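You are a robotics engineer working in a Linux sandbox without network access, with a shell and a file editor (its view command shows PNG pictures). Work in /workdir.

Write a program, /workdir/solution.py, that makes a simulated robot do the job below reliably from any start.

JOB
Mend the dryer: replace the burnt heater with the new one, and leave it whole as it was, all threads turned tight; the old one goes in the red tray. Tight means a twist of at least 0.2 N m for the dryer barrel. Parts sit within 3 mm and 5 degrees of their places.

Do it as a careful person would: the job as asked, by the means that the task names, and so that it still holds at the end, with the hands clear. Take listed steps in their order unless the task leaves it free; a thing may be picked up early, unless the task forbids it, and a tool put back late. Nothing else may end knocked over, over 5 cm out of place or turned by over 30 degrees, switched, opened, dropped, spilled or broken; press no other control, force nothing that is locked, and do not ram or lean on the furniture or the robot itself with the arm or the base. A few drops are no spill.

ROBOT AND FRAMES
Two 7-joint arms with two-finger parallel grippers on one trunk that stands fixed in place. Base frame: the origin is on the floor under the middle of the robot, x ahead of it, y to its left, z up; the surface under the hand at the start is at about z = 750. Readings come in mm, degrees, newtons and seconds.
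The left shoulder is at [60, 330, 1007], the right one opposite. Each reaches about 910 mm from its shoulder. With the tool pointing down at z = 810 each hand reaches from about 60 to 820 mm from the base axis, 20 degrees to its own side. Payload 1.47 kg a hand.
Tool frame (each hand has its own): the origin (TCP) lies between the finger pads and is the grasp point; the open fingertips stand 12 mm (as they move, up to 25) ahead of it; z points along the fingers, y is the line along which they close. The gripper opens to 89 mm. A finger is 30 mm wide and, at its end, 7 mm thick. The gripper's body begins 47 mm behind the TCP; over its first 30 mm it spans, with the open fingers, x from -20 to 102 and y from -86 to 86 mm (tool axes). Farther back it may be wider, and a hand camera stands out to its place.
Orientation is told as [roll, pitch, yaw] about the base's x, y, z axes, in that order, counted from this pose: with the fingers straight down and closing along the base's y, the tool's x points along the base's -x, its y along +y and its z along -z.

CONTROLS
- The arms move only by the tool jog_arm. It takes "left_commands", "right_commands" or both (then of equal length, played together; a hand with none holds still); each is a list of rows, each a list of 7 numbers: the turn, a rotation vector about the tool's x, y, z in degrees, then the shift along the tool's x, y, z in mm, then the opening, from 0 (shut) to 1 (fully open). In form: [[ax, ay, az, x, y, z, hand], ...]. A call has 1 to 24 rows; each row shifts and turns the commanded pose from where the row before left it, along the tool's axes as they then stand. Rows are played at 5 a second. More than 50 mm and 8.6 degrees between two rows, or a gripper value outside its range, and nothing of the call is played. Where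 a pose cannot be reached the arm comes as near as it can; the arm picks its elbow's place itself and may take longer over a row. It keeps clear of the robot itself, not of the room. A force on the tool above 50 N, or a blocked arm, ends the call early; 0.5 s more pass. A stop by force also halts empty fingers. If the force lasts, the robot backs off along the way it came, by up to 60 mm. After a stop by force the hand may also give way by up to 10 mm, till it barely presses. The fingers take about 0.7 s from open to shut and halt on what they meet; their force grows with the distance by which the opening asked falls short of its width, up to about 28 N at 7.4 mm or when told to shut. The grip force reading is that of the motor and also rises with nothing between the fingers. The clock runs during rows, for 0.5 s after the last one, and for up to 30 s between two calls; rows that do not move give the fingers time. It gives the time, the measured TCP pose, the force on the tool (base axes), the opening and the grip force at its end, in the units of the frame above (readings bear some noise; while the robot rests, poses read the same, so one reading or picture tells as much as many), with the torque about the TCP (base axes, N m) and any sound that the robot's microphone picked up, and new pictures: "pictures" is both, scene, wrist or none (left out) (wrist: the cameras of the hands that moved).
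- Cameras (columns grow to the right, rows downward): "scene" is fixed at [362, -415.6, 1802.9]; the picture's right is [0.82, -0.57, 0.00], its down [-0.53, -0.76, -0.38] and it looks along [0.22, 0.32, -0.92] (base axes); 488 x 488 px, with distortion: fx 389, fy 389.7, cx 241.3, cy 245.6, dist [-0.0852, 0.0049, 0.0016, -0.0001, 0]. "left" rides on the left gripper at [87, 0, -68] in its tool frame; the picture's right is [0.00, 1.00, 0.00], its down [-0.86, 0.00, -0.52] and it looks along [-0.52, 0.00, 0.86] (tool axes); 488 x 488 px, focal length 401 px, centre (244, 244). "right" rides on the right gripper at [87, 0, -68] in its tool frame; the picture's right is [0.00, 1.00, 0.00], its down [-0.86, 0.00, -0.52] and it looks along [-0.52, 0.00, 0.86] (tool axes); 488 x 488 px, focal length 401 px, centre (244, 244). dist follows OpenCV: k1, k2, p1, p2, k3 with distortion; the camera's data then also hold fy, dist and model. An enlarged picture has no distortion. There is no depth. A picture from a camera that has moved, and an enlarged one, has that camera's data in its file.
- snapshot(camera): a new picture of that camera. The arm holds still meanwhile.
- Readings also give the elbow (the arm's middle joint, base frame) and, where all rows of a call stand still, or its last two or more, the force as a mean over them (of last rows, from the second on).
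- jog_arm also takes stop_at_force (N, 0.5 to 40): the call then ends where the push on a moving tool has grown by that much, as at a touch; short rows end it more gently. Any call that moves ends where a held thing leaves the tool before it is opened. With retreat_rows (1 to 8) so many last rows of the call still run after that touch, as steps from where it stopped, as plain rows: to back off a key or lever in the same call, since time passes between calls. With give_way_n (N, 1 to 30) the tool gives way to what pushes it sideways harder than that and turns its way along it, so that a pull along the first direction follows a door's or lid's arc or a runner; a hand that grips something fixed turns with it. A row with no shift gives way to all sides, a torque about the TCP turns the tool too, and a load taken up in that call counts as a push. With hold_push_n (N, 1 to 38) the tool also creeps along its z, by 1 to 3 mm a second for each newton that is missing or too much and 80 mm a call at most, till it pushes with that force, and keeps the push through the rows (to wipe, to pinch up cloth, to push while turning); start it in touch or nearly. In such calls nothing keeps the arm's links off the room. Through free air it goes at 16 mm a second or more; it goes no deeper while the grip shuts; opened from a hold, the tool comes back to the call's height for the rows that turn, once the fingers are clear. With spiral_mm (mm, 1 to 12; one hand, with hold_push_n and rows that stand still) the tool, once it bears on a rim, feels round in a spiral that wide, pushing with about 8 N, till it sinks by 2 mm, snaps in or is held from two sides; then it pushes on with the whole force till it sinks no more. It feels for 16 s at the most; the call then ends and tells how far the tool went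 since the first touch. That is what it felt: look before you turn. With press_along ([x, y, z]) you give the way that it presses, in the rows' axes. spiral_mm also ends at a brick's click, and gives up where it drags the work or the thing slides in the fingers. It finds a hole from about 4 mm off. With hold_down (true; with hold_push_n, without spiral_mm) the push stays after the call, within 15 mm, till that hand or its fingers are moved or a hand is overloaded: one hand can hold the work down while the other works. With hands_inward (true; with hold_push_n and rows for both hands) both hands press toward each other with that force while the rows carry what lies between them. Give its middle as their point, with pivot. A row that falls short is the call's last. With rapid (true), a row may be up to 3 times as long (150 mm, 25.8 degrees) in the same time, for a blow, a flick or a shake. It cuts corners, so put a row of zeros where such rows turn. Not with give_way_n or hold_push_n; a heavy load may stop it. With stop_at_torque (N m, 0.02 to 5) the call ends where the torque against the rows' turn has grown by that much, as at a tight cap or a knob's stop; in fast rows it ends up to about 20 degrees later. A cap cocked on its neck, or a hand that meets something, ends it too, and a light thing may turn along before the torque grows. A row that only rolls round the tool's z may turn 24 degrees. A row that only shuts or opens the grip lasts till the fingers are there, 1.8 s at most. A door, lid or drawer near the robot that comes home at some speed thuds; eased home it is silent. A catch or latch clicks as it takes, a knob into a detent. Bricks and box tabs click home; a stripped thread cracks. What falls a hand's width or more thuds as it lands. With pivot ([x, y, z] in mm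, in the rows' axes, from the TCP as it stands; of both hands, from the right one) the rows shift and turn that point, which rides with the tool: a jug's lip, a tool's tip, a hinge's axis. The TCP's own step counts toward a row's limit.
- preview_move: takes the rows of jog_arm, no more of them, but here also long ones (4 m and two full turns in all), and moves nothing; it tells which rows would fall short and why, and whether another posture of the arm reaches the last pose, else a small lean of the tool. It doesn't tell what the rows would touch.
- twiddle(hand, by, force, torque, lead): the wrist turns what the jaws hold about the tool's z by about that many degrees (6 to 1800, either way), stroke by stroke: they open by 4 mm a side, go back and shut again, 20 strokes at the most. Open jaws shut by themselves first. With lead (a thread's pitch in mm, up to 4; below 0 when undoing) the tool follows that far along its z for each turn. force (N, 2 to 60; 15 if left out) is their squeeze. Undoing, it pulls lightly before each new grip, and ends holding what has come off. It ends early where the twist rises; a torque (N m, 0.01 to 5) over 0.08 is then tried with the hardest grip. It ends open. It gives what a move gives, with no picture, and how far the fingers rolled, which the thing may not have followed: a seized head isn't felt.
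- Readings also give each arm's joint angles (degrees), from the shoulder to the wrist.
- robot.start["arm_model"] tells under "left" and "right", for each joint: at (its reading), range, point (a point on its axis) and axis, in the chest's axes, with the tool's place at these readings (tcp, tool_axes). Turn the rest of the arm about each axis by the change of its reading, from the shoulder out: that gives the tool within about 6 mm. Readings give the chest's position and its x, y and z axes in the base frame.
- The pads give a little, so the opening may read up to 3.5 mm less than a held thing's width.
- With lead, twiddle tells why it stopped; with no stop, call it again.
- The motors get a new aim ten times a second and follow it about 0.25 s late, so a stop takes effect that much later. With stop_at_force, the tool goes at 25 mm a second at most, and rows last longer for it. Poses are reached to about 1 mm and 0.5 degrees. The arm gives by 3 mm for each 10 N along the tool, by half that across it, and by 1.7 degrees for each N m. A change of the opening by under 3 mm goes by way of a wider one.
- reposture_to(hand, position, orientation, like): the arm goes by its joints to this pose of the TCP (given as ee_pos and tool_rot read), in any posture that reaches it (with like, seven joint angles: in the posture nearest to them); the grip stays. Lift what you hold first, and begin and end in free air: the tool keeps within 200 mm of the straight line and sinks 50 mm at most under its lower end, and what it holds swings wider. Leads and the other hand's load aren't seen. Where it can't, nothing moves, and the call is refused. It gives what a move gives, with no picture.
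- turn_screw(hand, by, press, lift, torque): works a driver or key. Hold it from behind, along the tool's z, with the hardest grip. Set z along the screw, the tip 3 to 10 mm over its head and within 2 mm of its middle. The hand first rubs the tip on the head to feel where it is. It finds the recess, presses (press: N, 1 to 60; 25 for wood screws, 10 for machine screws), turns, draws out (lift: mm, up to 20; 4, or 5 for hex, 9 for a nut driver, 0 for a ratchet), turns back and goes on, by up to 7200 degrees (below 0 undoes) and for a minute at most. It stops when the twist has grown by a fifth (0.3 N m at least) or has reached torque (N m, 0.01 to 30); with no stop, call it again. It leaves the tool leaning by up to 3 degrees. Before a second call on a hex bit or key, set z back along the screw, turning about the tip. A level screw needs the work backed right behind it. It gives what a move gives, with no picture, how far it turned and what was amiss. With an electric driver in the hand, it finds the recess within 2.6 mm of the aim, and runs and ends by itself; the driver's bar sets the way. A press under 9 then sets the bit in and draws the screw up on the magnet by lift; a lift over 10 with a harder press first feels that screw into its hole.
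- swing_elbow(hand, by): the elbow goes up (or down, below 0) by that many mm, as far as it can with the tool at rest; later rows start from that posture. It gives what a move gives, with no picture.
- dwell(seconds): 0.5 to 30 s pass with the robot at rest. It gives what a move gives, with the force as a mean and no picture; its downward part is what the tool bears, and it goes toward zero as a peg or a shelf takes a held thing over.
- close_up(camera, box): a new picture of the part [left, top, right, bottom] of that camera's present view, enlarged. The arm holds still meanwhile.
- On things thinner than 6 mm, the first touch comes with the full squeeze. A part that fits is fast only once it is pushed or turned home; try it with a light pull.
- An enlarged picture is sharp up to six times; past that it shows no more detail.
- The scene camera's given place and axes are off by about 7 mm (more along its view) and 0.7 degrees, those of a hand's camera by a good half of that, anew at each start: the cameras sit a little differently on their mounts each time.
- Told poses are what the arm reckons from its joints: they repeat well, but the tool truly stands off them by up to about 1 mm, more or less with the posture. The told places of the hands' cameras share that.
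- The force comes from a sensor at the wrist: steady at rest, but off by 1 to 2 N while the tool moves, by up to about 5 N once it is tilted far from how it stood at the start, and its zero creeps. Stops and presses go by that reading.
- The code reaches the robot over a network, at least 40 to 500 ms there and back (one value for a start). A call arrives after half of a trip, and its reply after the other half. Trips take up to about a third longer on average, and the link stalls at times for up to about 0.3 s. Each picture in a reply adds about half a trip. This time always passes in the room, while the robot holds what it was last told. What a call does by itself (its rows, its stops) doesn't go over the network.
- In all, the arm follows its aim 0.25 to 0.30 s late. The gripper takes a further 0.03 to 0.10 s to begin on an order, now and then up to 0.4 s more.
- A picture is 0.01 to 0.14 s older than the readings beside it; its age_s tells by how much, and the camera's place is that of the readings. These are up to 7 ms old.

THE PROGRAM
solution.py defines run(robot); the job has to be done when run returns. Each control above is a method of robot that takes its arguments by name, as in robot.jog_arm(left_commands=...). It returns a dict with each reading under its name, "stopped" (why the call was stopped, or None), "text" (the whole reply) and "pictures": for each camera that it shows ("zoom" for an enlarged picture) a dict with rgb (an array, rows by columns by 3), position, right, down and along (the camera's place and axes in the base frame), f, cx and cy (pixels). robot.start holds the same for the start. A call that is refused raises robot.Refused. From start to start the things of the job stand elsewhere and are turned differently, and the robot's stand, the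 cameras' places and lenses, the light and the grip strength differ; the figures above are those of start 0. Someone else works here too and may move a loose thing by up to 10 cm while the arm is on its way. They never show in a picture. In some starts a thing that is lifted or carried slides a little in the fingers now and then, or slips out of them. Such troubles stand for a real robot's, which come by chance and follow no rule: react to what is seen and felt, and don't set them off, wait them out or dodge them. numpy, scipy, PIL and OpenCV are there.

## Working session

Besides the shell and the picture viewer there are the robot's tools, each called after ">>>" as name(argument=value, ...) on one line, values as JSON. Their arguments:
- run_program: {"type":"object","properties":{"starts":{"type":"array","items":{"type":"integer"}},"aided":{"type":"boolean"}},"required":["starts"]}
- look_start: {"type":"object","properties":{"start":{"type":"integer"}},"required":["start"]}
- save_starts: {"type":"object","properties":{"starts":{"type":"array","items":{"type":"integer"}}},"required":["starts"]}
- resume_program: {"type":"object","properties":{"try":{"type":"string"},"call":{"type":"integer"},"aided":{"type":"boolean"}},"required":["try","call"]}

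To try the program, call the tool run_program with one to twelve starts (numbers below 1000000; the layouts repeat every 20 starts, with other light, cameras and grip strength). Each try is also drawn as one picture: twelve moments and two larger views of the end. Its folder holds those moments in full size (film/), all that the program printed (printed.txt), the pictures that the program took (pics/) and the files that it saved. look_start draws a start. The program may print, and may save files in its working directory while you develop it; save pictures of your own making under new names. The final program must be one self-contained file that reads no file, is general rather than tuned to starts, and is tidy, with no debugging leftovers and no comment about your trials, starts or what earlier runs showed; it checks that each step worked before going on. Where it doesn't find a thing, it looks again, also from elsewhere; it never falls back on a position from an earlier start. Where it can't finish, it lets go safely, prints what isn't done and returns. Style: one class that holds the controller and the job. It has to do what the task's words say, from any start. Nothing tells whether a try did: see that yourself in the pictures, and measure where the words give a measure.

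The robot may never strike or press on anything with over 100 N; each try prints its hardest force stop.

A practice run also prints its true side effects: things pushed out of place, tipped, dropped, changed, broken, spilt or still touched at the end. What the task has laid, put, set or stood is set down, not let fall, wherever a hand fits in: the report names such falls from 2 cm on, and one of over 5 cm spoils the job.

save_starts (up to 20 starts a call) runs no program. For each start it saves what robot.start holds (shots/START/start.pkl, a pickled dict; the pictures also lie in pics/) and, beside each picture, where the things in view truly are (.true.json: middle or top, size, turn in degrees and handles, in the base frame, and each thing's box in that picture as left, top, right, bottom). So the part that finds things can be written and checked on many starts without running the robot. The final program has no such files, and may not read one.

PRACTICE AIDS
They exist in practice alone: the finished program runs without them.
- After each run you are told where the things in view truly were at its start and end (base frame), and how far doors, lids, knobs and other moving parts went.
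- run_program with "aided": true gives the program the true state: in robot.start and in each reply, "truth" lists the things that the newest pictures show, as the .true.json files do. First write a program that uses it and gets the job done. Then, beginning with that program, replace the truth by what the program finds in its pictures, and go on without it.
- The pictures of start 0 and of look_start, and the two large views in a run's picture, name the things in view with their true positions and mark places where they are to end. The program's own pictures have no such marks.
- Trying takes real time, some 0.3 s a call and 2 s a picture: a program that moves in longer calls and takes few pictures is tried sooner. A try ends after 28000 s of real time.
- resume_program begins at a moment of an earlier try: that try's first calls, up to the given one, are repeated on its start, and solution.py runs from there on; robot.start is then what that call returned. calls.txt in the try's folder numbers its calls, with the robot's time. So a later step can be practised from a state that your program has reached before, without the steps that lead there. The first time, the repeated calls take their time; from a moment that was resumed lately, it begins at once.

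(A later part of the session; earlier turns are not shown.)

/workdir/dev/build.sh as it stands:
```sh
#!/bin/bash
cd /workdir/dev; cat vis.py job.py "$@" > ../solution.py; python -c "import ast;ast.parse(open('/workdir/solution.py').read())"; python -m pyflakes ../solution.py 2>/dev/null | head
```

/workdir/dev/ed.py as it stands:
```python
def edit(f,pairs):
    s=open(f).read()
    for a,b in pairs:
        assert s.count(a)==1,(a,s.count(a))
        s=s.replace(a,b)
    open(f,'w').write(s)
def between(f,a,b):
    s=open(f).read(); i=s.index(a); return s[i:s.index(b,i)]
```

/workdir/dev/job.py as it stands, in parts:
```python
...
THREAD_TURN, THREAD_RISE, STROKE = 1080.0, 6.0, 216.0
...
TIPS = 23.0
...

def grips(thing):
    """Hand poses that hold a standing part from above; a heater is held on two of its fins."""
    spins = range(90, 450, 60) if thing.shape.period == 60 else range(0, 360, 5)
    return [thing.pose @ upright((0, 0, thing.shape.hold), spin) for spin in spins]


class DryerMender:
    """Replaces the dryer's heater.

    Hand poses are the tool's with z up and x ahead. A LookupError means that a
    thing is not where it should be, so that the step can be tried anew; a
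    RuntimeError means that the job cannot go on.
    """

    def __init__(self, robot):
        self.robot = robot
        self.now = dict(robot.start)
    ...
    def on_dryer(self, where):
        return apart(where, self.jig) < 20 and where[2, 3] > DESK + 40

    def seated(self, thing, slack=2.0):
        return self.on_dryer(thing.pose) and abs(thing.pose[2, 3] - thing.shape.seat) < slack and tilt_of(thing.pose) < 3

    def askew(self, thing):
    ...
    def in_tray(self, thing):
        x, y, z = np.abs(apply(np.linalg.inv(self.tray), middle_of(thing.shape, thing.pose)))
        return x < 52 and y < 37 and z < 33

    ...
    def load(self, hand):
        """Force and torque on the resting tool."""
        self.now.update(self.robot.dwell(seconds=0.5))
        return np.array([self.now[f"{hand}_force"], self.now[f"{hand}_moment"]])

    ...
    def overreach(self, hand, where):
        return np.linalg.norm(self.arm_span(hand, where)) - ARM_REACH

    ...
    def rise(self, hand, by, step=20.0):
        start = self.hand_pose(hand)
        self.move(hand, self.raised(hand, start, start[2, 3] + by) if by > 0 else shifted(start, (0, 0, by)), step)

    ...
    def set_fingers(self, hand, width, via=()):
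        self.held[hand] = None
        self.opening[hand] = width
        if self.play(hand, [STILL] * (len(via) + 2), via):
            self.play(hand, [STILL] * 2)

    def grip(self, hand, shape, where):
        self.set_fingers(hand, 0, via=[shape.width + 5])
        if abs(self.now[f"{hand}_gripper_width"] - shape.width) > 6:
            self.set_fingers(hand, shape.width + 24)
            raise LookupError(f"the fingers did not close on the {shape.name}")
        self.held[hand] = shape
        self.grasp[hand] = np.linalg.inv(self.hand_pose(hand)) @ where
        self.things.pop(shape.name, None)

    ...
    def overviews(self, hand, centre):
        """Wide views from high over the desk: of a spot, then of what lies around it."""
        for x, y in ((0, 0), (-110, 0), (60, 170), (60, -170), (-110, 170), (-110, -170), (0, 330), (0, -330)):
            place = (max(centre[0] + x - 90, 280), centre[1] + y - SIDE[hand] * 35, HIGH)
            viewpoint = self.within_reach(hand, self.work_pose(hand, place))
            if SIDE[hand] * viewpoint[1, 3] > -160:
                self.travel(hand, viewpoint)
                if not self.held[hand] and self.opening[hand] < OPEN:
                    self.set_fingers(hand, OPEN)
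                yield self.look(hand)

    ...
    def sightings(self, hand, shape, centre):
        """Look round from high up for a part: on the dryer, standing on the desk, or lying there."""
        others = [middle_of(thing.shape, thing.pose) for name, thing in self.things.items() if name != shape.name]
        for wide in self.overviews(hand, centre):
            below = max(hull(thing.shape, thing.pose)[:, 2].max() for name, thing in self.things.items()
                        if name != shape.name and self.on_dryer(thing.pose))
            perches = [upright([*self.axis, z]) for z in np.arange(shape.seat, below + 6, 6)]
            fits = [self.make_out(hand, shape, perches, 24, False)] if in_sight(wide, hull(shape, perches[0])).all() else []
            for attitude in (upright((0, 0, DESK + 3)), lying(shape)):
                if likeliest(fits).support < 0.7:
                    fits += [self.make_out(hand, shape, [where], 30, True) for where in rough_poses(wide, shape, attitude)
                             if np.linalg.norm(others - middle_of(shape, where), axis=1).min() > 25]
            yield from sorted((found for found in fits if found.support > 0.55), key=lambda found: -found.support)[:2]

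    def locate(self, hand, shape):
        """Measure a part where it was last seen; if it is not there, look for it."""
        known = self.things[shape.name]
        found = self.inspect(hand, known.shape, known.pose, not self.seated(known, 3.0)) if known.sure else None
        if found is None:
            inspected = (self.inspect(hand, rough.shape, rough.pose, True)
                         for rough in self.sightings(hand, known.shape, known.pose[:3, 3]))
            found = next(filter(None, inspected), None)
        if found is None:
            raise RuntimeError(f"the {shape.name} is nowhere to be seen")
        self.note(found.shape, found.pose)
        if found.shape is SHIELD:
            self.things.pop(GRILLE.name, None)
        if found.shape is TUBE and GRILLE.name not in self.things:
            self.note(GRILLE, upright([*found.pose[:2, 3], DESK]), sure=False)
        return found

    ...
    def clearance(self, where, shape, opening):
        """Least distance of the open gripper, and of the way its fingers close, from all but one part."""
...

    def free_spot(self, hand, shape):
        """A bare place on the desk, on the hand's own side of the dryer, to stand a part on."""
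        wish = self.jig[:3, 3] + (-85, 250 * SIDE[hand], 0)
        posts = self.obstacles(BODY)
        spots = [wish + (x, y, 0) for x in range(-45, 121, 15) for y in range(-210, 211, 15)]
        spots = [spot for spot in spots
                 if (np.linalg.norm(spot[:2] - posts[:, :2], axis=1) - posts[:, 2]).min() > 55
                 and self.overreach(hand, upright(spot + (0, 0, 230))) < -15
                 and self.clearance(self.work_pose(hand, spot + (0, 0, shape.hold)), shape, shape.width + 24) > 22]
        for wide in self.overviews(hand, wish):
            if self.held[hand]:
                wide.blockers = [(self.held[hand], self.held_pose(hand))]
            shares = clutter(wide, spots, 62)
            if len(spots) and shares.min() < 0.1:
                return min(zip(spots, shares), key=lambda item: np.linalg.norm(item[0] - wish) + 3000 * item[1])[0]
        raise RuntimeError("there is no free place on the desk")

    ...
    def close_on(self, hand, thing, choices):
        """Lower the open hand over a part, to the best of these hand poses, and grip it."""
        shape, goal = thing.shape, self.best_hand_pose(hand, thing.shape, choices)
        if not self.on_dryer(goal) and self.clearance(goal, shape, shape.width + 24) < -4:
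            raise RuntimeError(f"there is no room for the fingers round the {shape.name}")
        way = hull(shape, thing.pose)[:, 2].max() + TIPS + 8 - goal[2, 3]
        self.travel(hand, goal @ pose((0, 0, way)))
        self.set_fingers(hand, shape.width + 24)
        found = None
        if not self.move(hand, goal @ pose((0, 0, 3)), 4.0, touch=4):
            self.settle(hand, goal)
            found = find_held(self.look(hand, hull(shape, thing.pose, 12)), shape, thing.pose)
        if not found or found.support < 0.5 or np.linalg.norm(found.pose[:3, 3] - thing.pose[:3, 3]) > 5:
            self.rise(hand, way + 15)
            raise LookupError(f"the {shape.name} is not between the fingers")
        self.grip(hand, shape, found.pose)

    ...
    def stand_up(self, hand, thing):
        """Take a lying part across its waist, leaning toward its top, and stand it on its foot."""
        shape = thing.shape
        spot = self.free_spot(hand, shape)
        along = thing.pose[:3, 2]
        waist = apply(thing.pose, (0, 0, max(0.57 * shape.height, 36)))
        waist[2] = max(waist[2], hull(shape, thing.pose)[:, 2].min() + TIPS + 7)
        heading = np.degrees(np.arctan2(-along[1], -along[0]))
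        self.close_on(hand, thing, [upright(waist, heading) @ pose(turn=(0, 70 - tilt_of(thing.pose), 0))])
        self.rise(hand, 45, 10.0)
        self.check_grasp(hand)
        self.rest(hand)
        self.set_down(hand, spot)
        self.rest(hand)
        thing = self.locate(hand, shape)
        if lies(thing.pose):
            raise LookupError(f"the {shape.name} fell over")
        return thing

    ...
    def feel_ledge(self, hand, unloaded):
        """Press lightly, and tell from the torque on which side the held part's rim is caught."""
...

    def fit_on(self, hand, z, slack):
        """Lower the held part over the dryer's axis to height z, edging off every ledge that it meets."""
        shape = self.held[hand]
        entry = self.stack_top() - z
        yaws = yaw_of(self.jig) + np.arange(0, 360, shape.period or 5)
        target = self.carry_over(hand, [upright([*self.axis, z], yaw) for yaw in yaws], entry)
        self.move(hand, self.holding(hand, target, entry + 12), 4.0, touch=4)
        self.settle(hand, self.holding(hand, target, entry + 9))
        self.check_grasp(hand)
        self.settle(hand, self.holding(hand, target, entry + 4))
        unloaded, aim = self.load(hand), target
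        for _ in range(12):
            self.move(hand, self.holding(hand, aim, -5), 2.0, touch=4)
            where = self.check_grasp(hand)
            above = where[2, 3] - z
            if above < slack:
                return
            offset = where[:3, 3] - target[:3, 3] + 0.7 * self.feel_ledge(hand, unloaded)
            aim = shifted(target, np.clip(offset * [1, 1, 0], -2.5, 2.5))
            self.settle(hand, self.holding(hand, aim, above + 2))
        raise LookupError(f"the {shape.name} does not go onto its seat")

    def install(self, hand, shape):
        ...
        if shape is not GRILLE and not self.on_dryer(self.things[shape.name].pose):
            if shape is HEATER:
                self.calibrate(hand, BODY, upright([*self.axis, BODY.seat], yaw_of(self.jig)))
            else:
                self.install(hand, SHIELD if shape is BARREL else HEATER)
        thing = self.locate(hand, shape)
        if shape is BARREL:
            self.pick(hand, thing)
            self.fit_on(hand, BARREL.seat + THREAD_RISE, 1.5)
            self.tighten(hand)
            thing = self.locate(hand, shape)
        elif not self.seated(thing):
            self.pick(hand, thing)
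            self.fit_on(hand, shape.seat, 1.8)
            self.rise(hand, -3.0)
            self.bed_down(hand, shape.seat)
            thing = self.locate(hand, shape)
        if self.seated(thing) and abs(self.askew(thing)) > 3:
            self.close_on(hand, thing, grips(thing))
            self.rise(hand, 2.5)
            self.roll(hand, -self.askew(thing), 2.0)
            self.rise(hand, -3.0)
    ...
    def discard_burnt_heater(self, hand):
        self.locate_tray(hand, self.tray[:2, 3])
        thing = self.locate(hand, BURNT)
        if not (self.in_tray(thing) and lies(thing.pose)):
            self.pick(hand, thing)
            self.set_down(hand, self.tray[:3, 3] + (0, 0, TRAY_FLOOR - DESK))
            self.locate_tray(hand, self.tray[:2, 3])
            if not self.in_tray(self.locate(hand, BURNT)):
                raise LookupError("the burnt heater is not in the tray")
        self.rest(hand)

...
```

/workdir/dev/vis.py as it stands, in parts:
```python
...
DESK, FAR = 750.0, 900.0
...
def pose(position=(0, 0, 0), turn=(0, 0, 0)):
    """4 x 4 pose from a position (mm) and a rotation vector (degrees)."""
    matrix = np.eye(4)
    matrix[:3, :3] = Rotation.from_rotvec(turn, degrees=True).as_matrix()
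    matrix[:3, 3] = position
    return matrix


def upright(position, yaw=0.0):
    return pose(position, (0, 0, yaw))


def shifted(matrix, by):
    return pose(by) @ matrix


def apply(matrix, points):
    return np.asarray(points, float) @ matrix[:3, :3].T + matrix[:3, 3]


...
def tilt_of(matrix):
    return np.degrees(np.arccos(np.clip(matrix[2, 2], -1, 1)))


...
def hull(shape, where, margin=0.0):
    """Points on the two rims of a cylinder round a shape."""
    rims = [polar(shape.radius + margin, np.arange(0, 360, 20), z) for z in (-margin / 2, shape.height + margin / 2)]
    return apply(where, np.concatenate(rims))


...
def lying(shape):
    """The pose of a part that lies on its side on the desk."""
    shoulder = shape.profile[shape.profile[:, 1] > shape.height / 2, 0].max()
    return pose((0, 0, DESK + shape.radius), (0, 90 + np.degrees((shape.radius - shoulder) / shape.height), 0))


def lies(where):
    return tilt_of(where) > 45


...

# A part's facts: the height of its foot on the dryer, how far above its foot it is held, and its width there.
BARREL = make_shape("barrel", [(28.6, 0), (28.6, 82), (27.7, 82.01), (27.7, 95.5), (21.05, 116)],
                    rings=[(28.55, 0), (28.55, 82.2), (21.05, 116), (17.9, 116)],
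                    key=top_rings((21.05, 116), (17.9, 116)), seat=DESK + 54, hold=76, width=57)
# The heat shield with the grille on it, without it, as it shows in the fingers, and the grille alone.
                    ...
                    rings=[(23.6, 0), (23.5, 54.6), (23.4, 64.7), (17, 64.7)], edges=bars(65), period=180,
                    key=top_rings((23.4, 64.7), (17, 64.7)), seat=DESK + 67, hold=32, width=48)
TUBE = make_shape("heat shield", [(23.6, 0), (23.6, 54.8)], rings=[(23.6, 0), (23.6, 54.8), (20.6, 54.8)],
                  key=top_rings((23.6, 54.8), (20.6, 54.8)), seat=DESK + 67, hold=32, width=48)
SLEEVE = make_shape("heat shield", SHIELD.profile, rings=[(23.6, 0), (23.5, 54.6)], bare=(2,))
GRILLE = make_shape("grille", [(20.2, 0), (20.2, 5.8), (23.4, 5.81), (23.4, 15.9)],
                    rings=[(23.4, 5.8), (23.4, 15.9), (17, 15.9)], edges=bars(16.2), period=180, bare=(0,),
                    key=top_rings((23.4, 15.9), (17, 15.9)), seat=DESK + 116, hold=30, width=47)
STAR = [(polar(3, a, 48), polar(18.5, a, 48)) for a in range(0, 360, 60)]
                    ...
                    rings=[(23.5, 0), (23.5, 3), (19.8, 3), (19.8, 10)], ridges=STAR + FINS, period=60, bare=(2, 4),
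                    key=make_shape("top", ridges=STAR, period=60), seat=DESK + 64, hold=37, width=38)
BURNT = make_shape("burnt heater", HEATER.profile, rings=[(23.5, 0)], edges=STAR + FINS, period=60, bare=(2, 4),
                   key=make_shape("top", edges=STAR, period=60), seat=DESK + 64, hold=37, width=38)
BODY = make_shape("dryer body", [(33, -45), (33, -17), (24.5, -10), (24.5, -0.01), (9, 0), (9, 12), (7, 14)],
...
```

```bash
cd /workdir/dev; cp job.py job_v3.py; cp vis.py vis_v3.py; python - <<'E'
from ed import *
edit('vis.py',[
("# A part's facts: the height of its foot on the dryer, how far above its foot it is held, and its width there.",
 "# A part's facts: the height of its foot on the dryer, the slack of that height (well under the lowest ledge\n# that it can catch on), how far above its foot it is held, and its width there."),
("seat=DESK + 54, hold=76, width=57)","seat=DESK + 54, slack=1.5, hold=76, width=57)"),
("(17, 64.7)), seat=DESK + 67, hold=32, width=48)","(17, 64.7)), seat=DESK + 67, slack=4.5, hold=32, width=48)"),
("(20.6, 54.8)), seat=DESK + 67, hold=32, width=48)","(20.6, 54.8)), seat=DESK + 67, slack=4.5, hold=32, width=48)"),
("seat=DESK + 116, hold=30, width=47)","seat=DESK + 116, slack=2.0, hold=30, width=47)"),
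("ridges=STAR, period=60), seat=DESK + 64, hold=37","ridges=STAR, period=60), seat=DESK + 64, slack=5.0, hold=37"),
("edges=STAR, period=60), seat=DESK + 64, hold=37","edges=STAR, period=60), seat=DESK + 64, slack=5.0, hold=37"),
])
edit('job.py',[
(between('job.py',"def grips(thing):","class DryerMender"),
'''def grips(thing):
    """Hand poses that hold a part.

    One that stands is held from above, a heater on two of its fins. One that lies
    is held across its waist, leaning toward its top, so that it can be stood up.
    """
    shape, along = thing.shape, thing.pose[:3, 2]
    if not lies(thing.pose):
        spins = range(90, 450, 60) if shape.period == 60 else range(0, 360, 5)
        return [thing.pose @ upright((0, 0, shape.hold), spin) for spin in spins]
    waist = apply(thing.pose, (0, 0, max(0.57 * shape.height, 36)))
    waist[2] = max(waist[2], hull(shape, thing.pose)[:, 2].min() + TIPS + 7)
    return [upright(waist, np.degrees(np.arctan2(-along[1], -along[0]))) @ pose(turn=(0, 70 - tilt_of(thing.pose), 0))]


'''),
('''    def seated(self, thing, slack=2.0):
        return self.on_dryer(thing.pose) and abs(thing.pose[2, 3] - thing.shape.seat) < slack and tilt_of(thing.pose) < 3
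''','''    def seated(self, thing):
        shape, where = thing.shape, thing.pose
        return self.on_dryer(where) and abs(where[2, 3] - shape.seat) < shape.slack + 0.5 and tilt_of(where) < 3
'''),
("not self.seated(known, 3.0))","not self.seated(known))"),
("(0, 330), (0, -330)):","(0, 330), (0, -330),\n                     (-150, 330), (-150, -330)):"),
("            for attitude in (upright((0, 0, DESK + 3)), lying(shape)):\n","            for attitude in [upright((0, 0, DESK + 3))] + [lying(shape)] * (shape is not GRILLE):\n"),
(between('job.py',"    def free_spot(self","        \"\"\"A bare"),
'''    def gape(self, hand, thing, goal):
        """How wide the fingers can open round a part at this hand pose; 0 if they cannot get there."""
        widths = [width for width in thing.shape.width + np.array([24, 16, 10])
                  if self.on_dryer(goal) or self.clearance(goal, thing.shape, width) > -4]
        return float(max(widths, default=0)) if self.overreach(hand, goal) < 4 else 0.0

    def free_spot(self, hand, shape):
'''),
('''        if not self.on_dryer(goal) and self.clearance(goal, shape, shape.width + 24) < -4:
            raise RuntimeError(f"there is no room for the fingers round the {shape.name}")
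''','''        gape = self.gape(hand, thing, goal)
        if not gape:
            raise RuntimeError(f"the {hand} hand cannot get its fingers round the {shape.name}")
'''),
('''        self.set_fingers(hand, shape.width + 24)
        found = None
''','''        self.set_fingers(hand, gape)
        found = None
'''),
(between('job.py',"        \"\"\"Take a lying part across","        self.rise(hand, 45, 10.0)"),
'''        """Take a lying part and stand it on its foot."""
        shape = thing.shape
        spot = self.free_spot(hand, shape)
        self.close_on(hand, thing, grips(thing))
'''),
("    def fit_on(self, hand, z, slack):\n        \"\"\"Lower the held part over the dryer's axis to height z, edging off every ledge that it meets.\"\"\"",
 "    def fit_on(self, hand, z):\n        \"\"\"Lower the held part over the dryer's axis to height z, edging off every ledge that it meets.\n\n        The sidestep grows while the ledge stays on the same side.\n        \"\"\""),
("        unloaded, aim = self.load(hand), target\n","        unloaded, aim, sidestep = self.load(hand), target, np.zeros(3)\n"),
('''            if above < slack:
                return
            offset = where[:3, 3] - target[:3, 3] + 0.7 * self.feel_ledge(hand, unloaded)
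            aim = shifted(target, np.clip(offset * [1, 1, 0], -2.5, 2.5))
''','''            if above < shape.slack:
                return
            side = self.feel_ledge(hand, unloaded)
            sidestep = 0.7 * side * (1 + max(sidestep @ side, 0))
            aim = shifted(target, np.clip((where[:3, 3] - target[:3, 3] + sidestep) * [1, 1, 0], -3, 3))
'''),
("BARREL.seat + THREAD_RISE, 1.5)","BARREL.seat + THREAD_RISE)"),
("self.fit_on(hand, shape.seat, 1.8)","self.fit_on(hand, shape.seat)"),
("        if not (self.in_tray(thing) and lies(thing.pose)):\n","        if not (self.in_tray(thing) and lies(thing.pose)) or self.gape(hand, thing, grips(thing)[0]):\n"),
])
E
grep -n "seated(" job.py; ./build.sh hook.py; awk 'length>125' ../solution.py | head -5
```

```text
73:    def seated(self, thing):
335:        found = self.inspect(hand, known.shape, known.pose, not self.seated(known)) if known.sure else None
592:        elif not self.seated(thing):
598:        if self.seated(thing) and abs(self.askew(thing)) > 3:
605:        if not self.seated(thing):
            return np.concatenate([((project(view, apply(at, points), camera(view, values))[0] - edge) * normals).sum(1) / scale
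    if isinstance(x,np.ndarray) and x.shape==(4,4): return '<%s %s>'%(' '.join('%.1f'%v for v in x[:3,3]),' '.join('%.1f'%v for v in [*turn_of(x@upright((0,0,0),-yaw_of(x)))[:2],yaw_of(x)]))
_FAULTS={1:('barrel','take_off','carry_over',1),2:('heat shield','take_off','carry_over',1),3:('burnt heater','discard_burnt_heater','carry_over',1),
                if _FAULT and not _S.fired and held and held.name==_FAULT[0] and _FAULT[1] in _S.stack and _FAULT[2] in _S.stack:
            if tr and n in('close_up','snapshot'): _S.truth={t['name']:t for t in (tr['things'] if isinstance(tr,dict) else tr) if 'centre' in t}
```

>>> run_program(starts=[93,94,95,96,97,98,99,100,101,102,103,112], aided=true)

```text
start 93: the program ran to its end; ended at 506 s after 273 calls; force stops 0; side effects: none; picture: runs/024_start93/film.png
truly, at the start (base frame, mm): new heater middle [574.0, 255.0, 774.0], turned 98.0 degrees; front grille middle [430.0, -35.0, 874.0], turned -90.0 degrees; dryer barrel middle [430.0, -35.0, 849.0], turned -90.0 degrees; dryer nozzle middle [430.0, -35.0, 903.0], turned -90.0 degrees; red tray top [493.0, -296.0, 754.0], turned -89.0 degrees; heater board middle [423.0, 154.0, 754.0], turned -66.0 degrees; spare dryer body middle [430.0, -94.0, 793.0], turned -90.0 degrees; dryer jig middle [430.0, -80.0, 775.0], turned -90.0 degrees
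truly, at the end (base frame, mm): new heater middle [431.0, -34.0, 838.0], turned 149.0 degrees; front grille middle [432.0, -34.0, 874.0], turned -91.0 degrees; dryer barrel middle [431.0, -34.0, 849.0], turned -88.0 degrees; dryer nozzle middle [431.0, -34.0, 903.0], turned -88.0 degrees; burnt heater middle [493.0, -295.0, 778.0], turned 113.0 degrees; red tray top [493.0, -296.0, 754.0], turned -89.0 degrees; red tray middle [493.0, -296.0, 765.0], turned -89.0 degrees; mug middle [610.0, -545.0, 792.0], turned -125.0 degrees; heater board middle [423.0, 154.0, 754.0], turned -66.0 degrees; coaster middle [380.0, -720.0, 753.0], turned -78.0 degrees
truly, parts that move: kettle switch turns from 0 (shut) to 14 (open) degrees: 0 at the start, 0 to 0 on the way, 0 at the end; kettle lid turns from 0 (shut) to 80 (open) degrees: -0 at the start, -0 to -0 on the way, -0 at the end; spray trigger turns from 0 (shut) to 20 (open) degrees: -0 at the start, -0 to -0 on the way, -0 at the end; middle desk drawer slides from 0 (shut) to 350 (open) mm: 0 at the start, 0 to 0 on the way, 0 at the end; top pedestal drawer slides from 0 (shut) to 350 (open) mm: 0 at the start, 0 to 0 on the way, 0 at the end; left desk drawer slides from 0 (shut) to 350 (open) mm: 0 at the start, 0 to 0 on the way, 0 at the end

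start 94: the program ran to its end; ended at 550 s after 312 calls; force stops 0; side effects: none; picture: runs/024_start94/film.png
truly, at the start (base frame, mm): new heater middle [565.0, 260.0, 778.0], turned -156.0 degrees; front grille middle [580.0, -35.0, 874.0], turned -90.0 degrees; dryer barrel middle [580.0, -35.0, 849.0], turned -90.0 degrees; dryer nozzle middle [580.0, -35.0, 903.0], turned -90.0 degrees; burnt heater middle [580.0, -35.0, 838.0], turned -90.0 degrees; red tray top [664.0, -291.0, 754.0], turned -79.0 degrees; spare dryer body middle [580.0, -94.0, 793.0], turned -90.0 degrees; dryer jig middle [580.0, -80.0, 775.0], turned -90.0 degrees
truly, at the end (base frame, mm): new heater middle [581.0, -36.0, 838.0], turned 149.0 degrees; front grille middle [581.0, -36.0, 874.0], turned -91.0 degrees; dryer barrel middle [581.0, -36.0, 849.0], turned -92.0 degrees; dryer nozzle middle [581.0, -36.0, 903.0], turned -91.0 degrees; burnt heater middle [665.0, -291.0, 778.0], turned -40.0 degrees; red tray top [664.0, -291.0, 754.0], turned -79.0 degrees; red tray middle [664.0, -291.0, 765.0], turned -79.0 degrees
truly, parts that move: spray trigger turns from 0 (shut) to 20 (open) degrees: -0 at the start, -0 to -0 on the way, -0 at the end; kettle switch turns from 0 (shut) to 14 (open) degrees: 0 at the start, 0 to 0 on the way, 0 at the end; middle desk drawer slides from 0 (shut) to 350 (open) mm: 0 at the start, 0 to 0 on the way, 0 at the end; left desk drawer slides from 0 (shut) to 350 (open) mm: 0 at the start, 0 to 0 on the way, 0 at the end; top pedestal drawer slides from 0 (shut) to 350 (open) mm: 0 at the start, 0 to 0 on the way, 0 at the end

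start 95: the program ran to its end; ended at 565 s after 295 calls; force stops 0; side effects: none; picture: runs/024_start95/film.png
truly, at the start (base frame, mm): new heater middle [445.0, 122.0, 774.0], turned -164.0 degrees; front grille middle [480.0, 15.0, 874.0], turned -90.0 degrees; dryer barrel middle [480.0, 15.0, 849.0], turned -90.0 degrees; dryer nozzle middle [480.0, 15.0, 903.0], turned -90.0 degrees; burnt heater middle [480.0, 15.0, 838.0], turned -90.0 degrees; red tray top [562.0, -236.0, 754.0], turned -96.0 degrees; spare dryer body middle [480.0, -44.0, 793.0], turned -90.0 degrees; dryer jig middle [480.0, -30.0, 775.0], turned -90.0 degrees; red tray middle [562.0, -236.0, 765.0], turned -96.0 degrees
truly, at the end (base frame, mm): new heater middle [481.0, 14.0, 838.0], turned 149.0 degrees; front grille middle [481.0, 14.0, 874.0], turned -91.0 degrees; dryer barrel middle [481.0, 14.0, 849.0], turned -91.0 degrees; dryer nozzle middle [481.0, 14.0, 903.0], turned -91.0 degrees; burnt heater middle [562.0, -236.0, 778.0], turned -109.0 degrees; red tray top [562.0, -236.0, 754.0], turned -96.0 degrees; mug middle [660.0, -495.0, 792.0], turned -125.0 degrees; red tray middle [562.0, -236.0, 765.0], turned -96.0 degrees; heater board middle [559.0, 228.0, 754.0], turned -88.0 degrees; coaster middle [430.0, -670.0, 753.0], turned -78.0 degrees; teaspoon middle [555.0, -700.0, 757.0], turned 98.0 degrees
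truly, parts that move: spray trigger turns from 0 (shut) to 20 (open) degrees: -0 at the start, -0 to -0 on the way, -0 at the end; kettle switch turns from 0 (shut) to 14 (open) degrees: 0 at the start, 0 to 0 on the way, 0 at the end; middle desk drawer slides from 0 (shut) to 350 (open) mm: 0 at the start, 0 to 0 on the way, 0 at the end; left desk drawer slides from 0 (shut) to 350 (open) mm: 0 at the start, 0 to 0 on the way, 0 at the end

start 96: the program ran to its end; ended at 604 s after 295 calls; force stops 0; side effects: none; picture: runs/024_start96/film.png
truly, at the start (base frame, mm): new heater middle [703.0, 251.0, 782.0], turned 33.0 degrees; front grille middle [630.0, -35.0, 874.0], turned -90.0 degrees; dryer barrel middle [630.0, -35.0, 849.0], turned -90.0 degrees; dryer nozzle middle [630.0, -35.0, 903.0], turned -90.0 degrees; red tray top [684.0, -289.0, 754.0], turned -88.0 degrees; spare dryer body middle [630.0, -94.0, 793.0], turned -90.0 degrees; dryer jig middle [630.0, -80.0, 775.0], turned -90.0 degrees
truly, at the end (base frame, mm): new heater middle [631.0, -35.0, 838.0], turned 89.0 degrees; front grille middle [631.0, -35.0, 874.0], turned -90.0 degrees; dryer barrel middle [631.0, -35.0, 849.0], turned -91.0 degrees; dryer nozzle middle [631.0, -35.0, 903.0], turned -91.0 degrees; burnt heater middle [677.0, -318.0, 778.0], turned 174.0 degrees; red tray top [684.0, -289.0, 754.0], turned -88.0 degrees
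truly, parts that move: kettle switch turns from 0 (shut) to 14 (open) degrees: 0 at the start, 0 to 0 on the way, 0 at the end; middle desk drawer slides from 0 (shut) to 350 (open) mm: 0 at the start, 0 to 0 on the way, 0 at the end; top pedestal drawer slides from 0 (shut) to 350 (open) mm: 0 at the start, 0 to 0 on the way, 0 at the end; left desk drawer slides from 0 (shut) to 350 (open) mm: 0 at the start, 0 to 0 on the way, 0 at the end; kettle lid turns from 0 (shut) to 80 (open) degrees: -0 at the start, -0 to -0 on the way, -0 at the end

start 97: the program ran to its end; ended at 577 s after 297 calls; force stops 0; side effects: none; picture: runs/024_start97/film.png
truly, at the start (base frame, mm): new heater middle [698.0, 79.0, 774.0], turned 90.0 degrees; front grille middle [580.0, -35.0, 874.0], turned -90.0 degrees; dryer barrel middle [580.0, -35.0, 849.0], turned -90.0 degrees; dryer nozzle middle [580.0, -35.0, 903.0], turned -90.0 degrees; red tray top [654.0, -295.0, 754.0], turned -70.0 degrees; spare dryer body middle [580.0, -94.0, 793.0], turned -90.0 degrees; dryer jig middle [580.0, -80.0, 775.0], turned -90.0 degrees
truly, at the end (base frame, mm): new heater middle [581.0, -34.0, 838.0], turned 89.0 degrees; front grille middle [581.0, -35.0, 874.0], turned -91.0 degrees; dryer barrel middle [581.0, -35.0, 849.0], turned -91.0 degrees; dryer nozzle middle [581.0, -35.0, 903.0], turned -91.0 degrees; burnt heater middle [654.0, -295.0, 778.0], turned -99.0 degrees; red tray top [654.0, -295.0, 754.0], turned -70.0 degrees; red tray middle [654.0, -295.0, 765.0], turned -70.0 degrees
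truly, parts that move: spray trigger turns from 0 (shut) to 20 (open) degrees: -0 at the start, -0 to -0 on the way, -0 at the end; kettle switch turns from 0 (shut) to 14 (open) degrees: 0 at the start, 0 to 0 on the way, 0 at the end; middle desk drawer slides from 0 (shut) to 350 (open) mm: 0 at the start, 0 to 0 on the way, 0 at the end; top pedestal drawer slides from 0 (shut) to 350 (open) mm: 0 at the start, 0 to 0 on the way, 0 at the end; kettle lid turns from 0 (shut) to 80 (open) degrees: -0 at the start, -0 to -0 on the way, -0 at the end

start 98: the program ran to its end; ended at 590 s after 300 calls; force stops 0; side effects: none; picture: runs/024_start98/film.png
truly, at the start (base frame, mm): new heater middle [485.0, 277.0, 778.0], turned 30.0 degrees; front grille middle [430.0, -35.0, 874.0], turned -90.0 degrees; dryer barrel middle [430.0, -35.0, 849.0], turned -90.0 degrees; dryer nozzle middle [430.0, -35.0, 903.0], turned -90.0 degrees; red tray top [494.0, -306.0, 754.0], turned -95.0 degrees; spare dryer body middle [430.0, -94.0, 793.0], turned -90.0 degrees; dryer jig middle [430.0, -80.0, 775.0], turned -90.0 degrees; red tray middle [494.0, -306.0, 765.0], turned -95.0 degrees; spray trigger middle [686.0, -80.0, 917.0], turned to -0.0 degrees (shut 0.0, open 20.0); heater board middle [453.0, 208.0, 754.0], turned -120.0 degrees
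truly, at the end (base frame, mm): new heater middle [431.0, -36.0, 838.0], turned 89.0 degrees; front grille middle [430.0, -36.0, 874.0], turned -92.0 degrees; dryer barrel middle [431.0, -36.0, 849.0], turned -90.0 degrees; dryer nozzle middle [431.0, -36.0, 903.0], turned -90.0 degrees; burnt heater middle [495.0, -307.0, 778.0], turned -114.0 degrees; red tray top [494.0, -306.0, 754.0], turned -95.0 degrees; red tray middle [494.0, -306.0, 765.0], turned -95.0 degrees; mug middle [610.0, -545.0, 792.0], turned -125.0 degrees; heater board middle [453.0, 208.0, 754.0], turned -120.0 degrees; coaster middle [380.0, -720.0, 753.0], turned -78.0 degrees; hair dryer switch middle [801.0, 615.0, 1128.0], slid to -0.0 (shut 0.0, open 12.0)
truly, parts that move: spray trigger turns from 0 (shut) to 20 (open) degrees: -0 at the start, -0 to -0 on the way, -0 at the end; hair dryer switch slides from 0 (shut) to 12 (open) mm: -0 at the start, -0 to -0 on the way, -0 at the end; kettle switch turns from 0 (shut) to 14 (open) degrees: 0 at the start, 0 to 0 on the way, 0 at the end; kettle lid turns from 0 (shut) to 80 (open) degrees: -0 at the start, -0 to -0 on the way, -0 at the end; middle desk drawer slides from 0 (shut) to 350 (open) mm: 0 at the start, 0 to 0 on the way, 0 at the end; left desk drawer slides from 0 (shut) to 350 (open) mm: 0 at the start, 0 to 0 on the way, 0 at the end

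start 99: the program ran to its end; ended at 536 s after 273 calls; force stops 0; side effects: none; picture: runs/024_start99/film.png
truly, at the start (base frame, mm): new heater middle [632.0, 329.0, 779.0], turned -136.0 degrees; front grille middle [530.0, 65.0, 874.0], turned -90.0 degrees; dryer barrel middle [530.0, 65.0, 849.0], turned -90.0 degrees; dryer nozzle middle [530.0, 65.0, 903.0], turned -90.0 degrees; burnt heater middle [530.0, 65.0, 838.0], turned -90.0 degrees; red tray top [600.0, -202.0, 754.0], turned -89.0 degrees; spare dryer body middle [530.0, 6.0, 793.0], turned -90.0 degrees; dryer jig middle [530.0, 20.0, 775.0], turned -90.0 degrees; red tray middle [600.0, -202.0, 765.0], turned -89.0 degrees; spray trigger middle [786.0, 20.0, 917.0], turned to -0.0 degrees (shut 0.0, open 20.0)
truly, at the end (base frame, mm): new heater middle [531.0, 64.0, 838.0], turned -91.0 degrees; front grille middle [531.0, 64.0, 874.0], turned -92.0 degrees; dryer barrel middle [531.0, 64.0, 849.0], turned -88.0 degrees; dryer nozzle middle [531.0, 64.0, 903.0], turned -88.0 degrees; burnt heater middle [601.0, -202.0, 778.0], turned -89.0 degrees; red tray top [600.0, -202.0, 754.0], turned -89.0 degrees; heater board middle [558.0, 292.0, 754.0], turned -121.0 degrees; coaster middle [480.0, -620.0, 753.0], turned -78.0 degrees; mug middle [710.0, -445.0, 792.0], turned -125.0 degrees; teaspoon middle [605.0, -650.0, 757.0], turned 98.0 degrees; red tray middle [600.0, -202.0, 765.0], turned -89.0 degrees
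truly, parts that move: spray trigger turns from 0 (shut) to 20 (open) degrees: -0 at the start, -0 to -0 on the way, -0 at the end; kettle switch turns from 0 (shut) to 14 (open) degrees: 0 at the start, 0 to 0 on the way, 0 at the end; middle desk drawer slides from 0 (shut) to 350 (open) mm: 0 at the start, 0 to 0 on the way, 0 at the end; left desk drawer slides from 0 (shut) to 350 (open) mm: 0 at the start, 0 to 0 on the way, 0 at the end; kettle lid turns from 0 (shut) to 80 (open) degrees: -0 at the start, -0 to -0 on the way, -0 at the end

start 100: the program ran to its end; ended at 553 s after 291 calls; force stops 0; side effects: none; picture: runs/024_start100/film.png
truly, at the start (base frame, mm): new heater middle [507.0, 184.0, 779.0], turned -28.0 degrees; dryer barrel middle [480.0, 15.0, 849.0], turned -90.0 degrees; dryer nozzle middle [480.0, 15.0, 903.0], turned -90.0 degrees; red tray top [551.0, -240.0, 754.0], turned -97.0 degrees; red tray middle [551.0, -240.0, 765.0], turned -97.0 degrees; spare dryer body middle [480.0, -44.0, 793.0], turned -90.0 degrees; dryer jig middle [480.0, -30.0, 775.0], turned -90.0 degrees; heater board middle [552.0, 245.0, 754.0], turned -99.0 degrees; spray trigger middle [736.0, -30.0, 917.0], turned to -0.0 degrees (shut 0.0, open 20.0); spray bottle middle [715.0, -36.0, 853.0], turned -165.0 degrees
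truly, at the end (base frame, mm): new heater middle [480.0, 14.0, 838.0], turned 28.0 degrees; front grille middle [480.0, 14.0, 874.0], turned -91.0 degrees; dryer barrel middle [480.0, 14.0, 849.0], turned -91.0 degrees; dryer nozzle middle [480.0, 14.0, 903.0], turned -91.0 degrees; burnt heater middle [551.0, -241.0, 778.0], turned -114.0 degrees; red tray top [551.0, -240.0, 754.0], turned -97.0 degrees; red tray middle [551.0, -240.0, 765.0], turned -97.0 degrees; heater board middle [552.0, 245.0, 754.0], turned -99.0 degrees; mug middle [660.0, -495.0, 792.0], turned -125.0 degrees; coaster middle [430.0, -670.0, 753.0], turned -78.0 degrees; teaspoon middle [555.0, -700.0, 757.0], turned 98.0 degrees
truly, parts that move: spray trigger turns from 0 (shut) to 20 (open) degrees: -0 at the start, -0 to -0 on the way, -0 at the end; kettle switch turns from 0 (shut) to 14 (open) degrees: 0 at the start, 0 to 0 on the way, 0 at the end; middle desk drawer slides from 0 (shut) to 350 (open) mm: 0 at the start, 0 to 0 on the way, 0 at the end; left desk drawer slides from 0 (shut) to 350 (open) mm: 0 at the start, 0 to 0 on the way, 0 at the end; kettle lid turns from 0 (shut) to 80 (open) degrees: -0 at the start, -0 to -0 on the way, -0 at the end

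start 101: the program ran to its end; ended at 598 s after 302 calls; force stops 0; side effects: none; picture: runs/024_start101/film.png
truly, at the start (base frame, mm): new heater middle [571.0, 146.0, 782.0], turned 157.0 degrees; front grille middle [480.0, -85.0, 874.0], turned -90.0 degrees; dryer barrel middle [480.0, -85.0, 849.0], turned -90.0 degrees; dryer nozzle middle [480.0, -85.0, 903.0], turned -90.0 degrees; red tray top [548.0, -334.0, 754.0], turned -81.0 degrees; spare dryer body middle [480.0, -144.0, 793.0], turned -90.0 degrees; dryer jig middle [480.0, -130.0, 775.0], turned -90.0 degrees; heater board middle [518.0, 120.0, 754.0], turned -104.0 degrees; red tray middle [548.0, -334.0, 765.0], turned -81.0 degrees
truly, at the end (base frame, mm): new heater middle [481.0, -84.0, 838.0], turned 148.0 degrees; front grille middle [481.0, -83.0, 874.0], turned -91.0 degrees; dryer barrel middle [481.0, -84.0, 849.0], turned -92.0 degrees; dryer nozzle middle [481.0, -84.0, 903.0], turned -92.0 degrees; burnt heater middle [548.0, -334.0, 778.0], turned 179.0 degrees; red tray top [548.0, -334.0, 754.0], turned -81.0 degrees; red tray middle [548.0, -334.0, 765.0], turned -81.0 degrees; mug middle [660.0, -595.0, 792.0], turned -125.0 degrees; spare dryer body middle [480.0, -143.0, 793.0], turned -90.0 degrees; dryer jig middle [480.0, -130.0, 775.0], turned -90.0 degrees
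truly, parts that move: spray trigger turns from 0 (shut) to 20 (open) degrees: -0 at the start, -0 to -0 on the way, -0 at the end; kettle switch turns from 0 (shut) to 14 (open) degrees: 0 at the start, 0 to 0 on the way, 0 at the end; middle desk drawer slides from 0 (shut) to 350 (open) mm: 0 at the start, 0 to 0 on the way, 0 at the end; left desk drawer slides from 0 (shut) to 350 (open) mm: 0 at the start, 0 to 0 on the way, 0 at the end; kettle lid turns from 0 (shut) to 80 (open) degrees: -0 at the start, -0 to -0 on the way, -0 at the end

start 102: the program ran to its end; ended at 550 s after 298 calls; force stops 0; side effects: none; picture: runs/024_start102/film.png
truly, at the start (base frame, mm): new heater middle [418.0, 86.0, 774.0], turned 86.0 degrees; front grille middle [480.0, -35.0, 874.0], turned -90.0 degrees; dryer barrel middle [480.0, -35.0, 849.0], turned -90.0 degrees; dryer nozzle middle [480.0, -35.0, 903.0], turned -90.0 degrees; burnt heater middle [480.0, -35.0, 838.0], turned -90.0 degrees; red tray top [551.0, -298.0, 754.0], turned -86.0 degrees; heater board middle [530.0, 191.0, 754.0], turned -74.0 degrees; spare dryer body middle [480.0, -94.0, 793.0], turned -90.0 degrees; red tray middle [551.0, -298.0, 765.0], turned -86.0 degrees; dryer jig middle [480.0, -80.0, 775.0], turned -90.0 degrees; red cloth middle [732.0, 19.0, 761.0], its own corners [[675.0, -36.0, 756.0], [659.0, -24.0, 757.0], [794.0, -21.0, 759.0], [808.0, -14.0, 756.0]], 43% lying open; spray bottle middle [715.0, -86.0, 853.0], turned -165.0 degrees
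truly, at the end (base frame, mm): new heater middle [481.0, -35.0, 838.0], turned 88.0 degrees; front grille middle [481.0, -35.0, 874.0], turned -88.0 degrees; dryer barrel middle [481.0, -36.0, 849.0], turned -91.0 degrees; dryer nozzle middle [481.0, -36.0, 903.0], turned -91.0 degrees; burnt heater middle [552.0, -298.0, 778.0], turned -109.0 degrees; red tray top [551.0, -298.0, 754.0], turned -86.0 degrees; red tray middle [551.0, -298.0, 765.0], turned -86.0 degrees; mug middle [660.0, -545.0, 792.0], turned -125.0 degrees; heater board middle [530.0, 191.0, 754.0], turned -74.0 degrees; coaster middle [430.0, -720.0, 753.0], turned -78.0 degrees
truly, parts that move: spray trigger turns from 0 (shut) to 20 (open) degrees: -0 at the start, -0 to -0 on the way, -0 at the end; kettle switch turns from 0 (shut) to 14 (open) degrees: 0 at the start, 0 to 0 on the way, 0 at the end; middle desk drawer slides from 0 (shut) to 350 (open) mm: 0 at the start, 0 to 0 on the way, 0 at the end; top pedestal drawer slides from 0 (shut) to 350 (open) mm: 0 at the start, 0 to 0 on the way, 0 at the end; left desk drawer slides from 0 (shut) to 350 (open) mm: 0 at the start, 0 to 0 on the way, 0 at the end

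start 103: the program ran to its end; ended at 519 s after 275 calls; force stops 0; side effects: none; picture: runs/024_start103/film.png
truly, at the start (base frame, mm): new heater middle [686.0, 120.0, 774.0], turned 115.0 degrees; front grille middle [580.0, -35.0, 874.0], turned -90.0 degrees; dryer barrel middle [580.0, -35.0, 849.0], turned -90.0 degrees; dryer nozzle middle [580.0, -35.0, 903.0], turned -90.0 degrees; red tray top [652.0, -310.0, 754.0], turned -91.0 degrees; red tray middle [652.0, -310.0, 765.0], turned -91.0 degrees; spare dryer body middle [580.0, -94.0, 793.0], turned -90.0 degrees; dryer jig middle [580.0, -80.0, 775.0], turned -90.0 degrees
truly, at the end (base frame, mm): new heater middle [581.0, -34.0, 838.0], turned 150.0 degrees; front grille middle [581.0, -34.0, 874.0], turned -90.0 degrees; dryer barrel middle [581.0, -35.0, 849.0], turned -91.0 degrees; dryer nozzle middle [581.0, -35.0, 903.0], turned -91.0 degrees; burnt heater middle [651.0, -311.0, 778.0], turned -114.0 degrees; red tray top [652.0, -310.0, 754.0], turned -91.0 degrees; red tray middle [652.0, -310.0, 765.0], turned -91.0 degrees
truly, parts that move: spray trigger turns from 0 (shut) to 20 (open) degrees: -0 at the start, -0 to -0 on the way, -0 at the end; kettle switch turns from 0 (shut) to 14 (open) degrees: 0 at the start, 0 to 0 on the way, 0 at the end; middle desk drawer slides from 0 (shut) to 350 (open) mm: 0 at the start, 0 to 0 on the way, 0 at the end; remote power button slides from 0 (shut) to 2 (open) mm: -0 at the start, -0 to -0 on the way, -0 at the end; kettle lid turns from 0 (shut) to 80 (open) degrees: -0 at the start, -0 to -0 on the way, -0 at the end; left desk drawer slides from 0 (shut) to 350 (open) mm: 0 at the start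, 0 to 0 on the way, 0 at the end; remote number one button slides from 0 (shut) to 2 (open) mm: -0 at the start, -0 to -0 on the way, -0 at the end

start 112: the program ran to its end; ended at 599 s after 304 calls; force stops 0; side effects: none; picture: runs/024_start112/film.png
truly, at the start (base frame, mm): new heater middle [535.0, 474.0, 774.0], turned -149.0 degrees; front grille middle [430.0, 115.0, 874.0], turned -90.0 degrees; dryer barrel middle [430.0, 115.0, 849.0], turned -90.0 degrees; dryer nozzle middle [430.0, 115.0, 903.0], turned -90.0 degrees; red tray top [503.0, -145.0, 754.0], turned -82.0 degrees; spare dryer body middle [430.0, 56.0, 793.0], turned -90.0 degrees; dryer jig middle [430.0, 70.0, 775.0], turned -90.0 degrees; red tray middle [503.0, -145.0, 765.0], turned -82.0 degrees; heater board middle [477.0, 307.0, 754.0], turned -68.0 degrees; spray bottle middle [665.0, 64.0, 853.0], turned -165.0 degrees
truly, at the end (base frame, mm): new heater middle [431.0, 114.0, 838.0], turned -90.0 degrees; front grille middle [431.0, 114.0, 874.0], turned -90.0 degrees; dryer barrel middle [431.0, 114.0, 849.0], turned -90.0 degrees; dryer nozzle middle [431.0, 114.0, 903.0], turned -90.0 degrees; burnt heater middle [503.0, -146.0, 778.0], turned 119.0 degrees; red tray top [503.0, -145.0, 754.0], turned -82.0 degrees; heater board middle [477.0, 307.0, 754.0], turned -68.0 degrees; coaster middle [380.0, -570.0, 753.0], turned -78.0 degrees; mug middle [610.0, -395.0, 792.0], turned -125.0 degrees; teaspoon middle [505.0, -600.0, 757.0], turned 98.0 degrees; teaspoon middle [550.0, -595.0, 757.0], turned 94.0 degrees; mug middle [650.0, -535.0, 792.0], turned -140.0 degrees; remote power button middle [391.0, -683.0, 769.0],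 slid to -0.0 (shut 0.0, open 2.0); remote mute button middle [416.0, -688.0, 769.0], slid to -0.0 (shut 0.0, open 2.0); remote number one button middle [388.0, -700.0, 769.0], slid to -0.0 (shut 0.0, open 2.0); remote number two button middle [400.0, -702.0, 769.0], slid to -0.0 (shut 0.0, open 2.0)
truly, parts that move: kettle switch turns from 0 (shut) to 14 (open) degrees: 0 at the start, 0 to 0 on the way, 0 at the end; middle desk drawer slides from 0 (shut) to 350 (open) mm: 0 at the start, 0 to 0 on the way, 0 at the end; left desk drawer slides from 0 (shut) to 350 (open) mm: 0 at the start, 0 to 0 on the way, 0 at the end; kettle lid turns from 0 (shut) to 80 (open) degrees: -0 at the start, -0 to -0 on the way, -0 at the end; remote power button slides from 0 (shut) to 2 (open) mm: -0 at the start, -0 to -0 on the way, -0 at the end; remote mute button slides from 0 (shut) to 2 (open) mm: -0 at the start, -0 to -0 on the way, -0 at the end; remote number one button slides from 0 (shut) to 2 (open) mm: -0 at the start, -0 to -0 on the way, -0 at the end; remote number two button slides from 0 (shut) to 2 (open) mm: -0 at the start, -0 to -0 on the way, -0 at the end
```

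```bash
cd /workdir/dev; python sm.py 024; python - <<'E'
import glob,re
for d in sorted(glob.glob('/workdir/runs/02[34]_start*')):
    L=open(d+'/log.txt').read().split('\n'); out=[]
    sup=[(m[1],float(m[2])) for l in L if (m:=re.match(r'\s*< locate (.*) <.*sup (\S+)',l))]
    nin=sum('> inspect' in l for l in L); nr=sum('~ rough' in l for l in L)
    lo={}
    for k,v in sup: lo[k[:5]]=min(lo.get(k[:5],1),v)
    # last twist
    i=max(k for k,l in enumerate(L) if '> tighten' in l)
    M=[float(l.split(' M ')[1].split()[2]) for l in L[i:] if ' M ' in l]
    print(d[14:],'inspect',nin,'rough',nr,lo,'Mz',max(M),L[-2])
E
```

```text
024_start93 t506 barr0.80 slee0.75 burn0.79 new 0.76 | slide 3 [take_off barrel]
024_start94 t550 barr0.75 slee0.77 burn0.75 new 0.80 | ledge; ledge
024_start95 t565 barr0.81 slee0.85 burn0.90 new 0.71 | 
024_start96 t604 barr0.80 slee0.87 burn0.74 new 0.71 | ledge
024_start97 t577 barr0.76 slee0.81 burn0.84 new 0.77 | ledge
024_start98 t590 barr0.76 slee0.83 burn0.84 new 0.74 | ledge; ledge
024_start99 t536 barr0.84 slee0.90 burn0.84 new 0.81 | slide 6 [take_off barrel]; slide 4 [discard_burnt_heater]; slide 6 [fit_new_heater]
024_start100 t553 barr0.84 slee0.80 burn0.91 new 0.76 | ledge
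024_start101 t598 barr0.85 slee0.84 burn0.79 new 0.68 | ledge
024_start102 t549 barr0.81 slee0.86 burn0.87 new 0.71 | ledge; ledge
024_start103 t519 barr0.80 slee0.72 burn0.76 new 0.81 | 
024_start112 t598 barr0.81 slee0.77 burn0.69 new 0.74 | ledge; ledge
023_start81 inspect 16 rough 2 {'barre': 0.77, 'heat ': 0.82, 'burnt': 0.71, 'new h': 0.69} Mz 0.94 cpu 59.402316945
023_start82 inspect 14 rough 3 {'barre': 0.77, 'heat ': 0.87, 'burnt': 0.75, 'new h': 0.74} Mz 0.92 cpu 51.892077322999995
023_start83 inspect 13 rough 2 {'barre': 0.8, 'heat ': 0.87, 'burnt': 0.7, 'new h': 0.66} Mz 1.01 cpu 45.683256052000004
023_start84 inspect 14 rough 2 {'barre': 0.76, 'heat ': 0.86, 'burnt': 0.73, 'new h': 0.69} Mz 0.83 cpu 46.320889862
023_start85 inspect 13 rough 2 {'barre': 0.78, 'heat ': 0.85, 'burnt': 0.79, 'new h': 0.69} Mz 0.97 cpu 44.870371364
023_start86 inspect 13 rough 2 {'barre': 0.74, 'heat ': 0.83, 'burnt': 0.82, 'new h': 0.71} Mz 0.87 cpu 48.495823974000004
023_start87 inspect 13 rough 2 {'barre': 0.8, 'heat ': 0.85, 'burnt': 0.78, 'new h': 0.69} Mz 1.0 cpu 45.089628953
023_start88 inspect 13 rough 2 {'barre': 0.81, 'heat ': 0.87, 'burnt': 0.77, 'new h': 0.76} Mz 1.07 cpu 47.489987967
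023_start89 inspect 14 rough 2 {'barre': 0.82, 'heat ': 0.87, 'burnt': 0.75, 'new h': 0.71} Mz 0.53 cpu 44.939748935
023_start90 inspect 13 rough 2 {'barre': 0.81, 'heat ': 0.79, 'burnt': 0.75, 'new h': 0.74} Mz 0.64 cpu 45.995648433
023_start91 inspect 14 rough 2 {'barre': 0.78, 'heat ': 0.85, 'burnt': 0.78, 'new h': 0.69} Mz 1.15 cpu 50.507554197999994
023_start92 inspect 16 rough 3 {'barre': 0.8, 'heat ': 0.78, 'burnt': 0.77, 'new h': 0.72} Mz 1.0 cpu 109.511158139
024_start100 inspect 13 rough 2 {'barre': 0.83, 'heat ': 0.84, 'burnt': 0.79, 'new h': 0.75} Mz 0.43 cpu 51.606001985
024_start101 inspect 14 rough 2 {'barre': 0.83, 'heat ': 0.88, 'burnt': 0.78, 'new h': 0.76} Mz 0.51 cpu 52.081845981
024_start102 inspect 13 rough 2 {'barre': 0.77, 'heat ': 0.85, 'burnt': 0.77, 'new h': 0.73} Mz 0.92 cpu 53.192583456
024_start103 inspect 13 rough 2 {'barre': 0.81, 'heat ': 0.83, 'burnt': 0.75, 'new h': 0.71} Mz 0.62 cpu 53.304298726
024_start112 inspect 13 rough 2 {'barre': 0.77, 'heat ': 0.83, 'burnt': 0.74, 'new h': 0.72} Mz 0.63 cpu 53.009002926
024_start93 inspect 13 rough 2 {'barre': 0.78, 'heat ': 0.75, 'burnt': 0.74, 'new h': 0.72} Mz 0.88 cpu 51.038788748
024_start94 inspect 15 rough 3 {'barre': 0.75, 'heat ': 0.84, 'burnt': 0.74, 'new h': 0.69} Mz 0.85 cpu 63.619383791
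024_start95 inspect 14 rough 2 {'barre': 0.83, 'heat ': 0.79, 'burnt': 0.79, 'new h': 0.75} Mz 0.92 cpu 54.964662809000004
024_start96 inspect 14 rough 3 {'barre': 0.82, 'heat ': 0.87, 'burnt': 0.76, 'new h': 0.71} Mz 0.91 cpu 59.436605558
024_start97 inspect 14 rough 2 {'barre': 0.82, 'heat ': 0.85, 'burnt': 0.76, 'new h': 0.74} Mz 0.89 cpu 52.278038875
024_start98 inspect 13 rough 2 {'barre': 0.8, 'heat ': 0.86, 'burnt': 0.74, 'new h': 0.74} Mz 0.83 cpu 52.627729281
024_start99 inspect 13 rough 2 {'barre': 0.78, 'heat ': 0.75, 'burnt': 0.82, 'new h': 0.74} Mz 0.89 cpu 51.24759383000001
```

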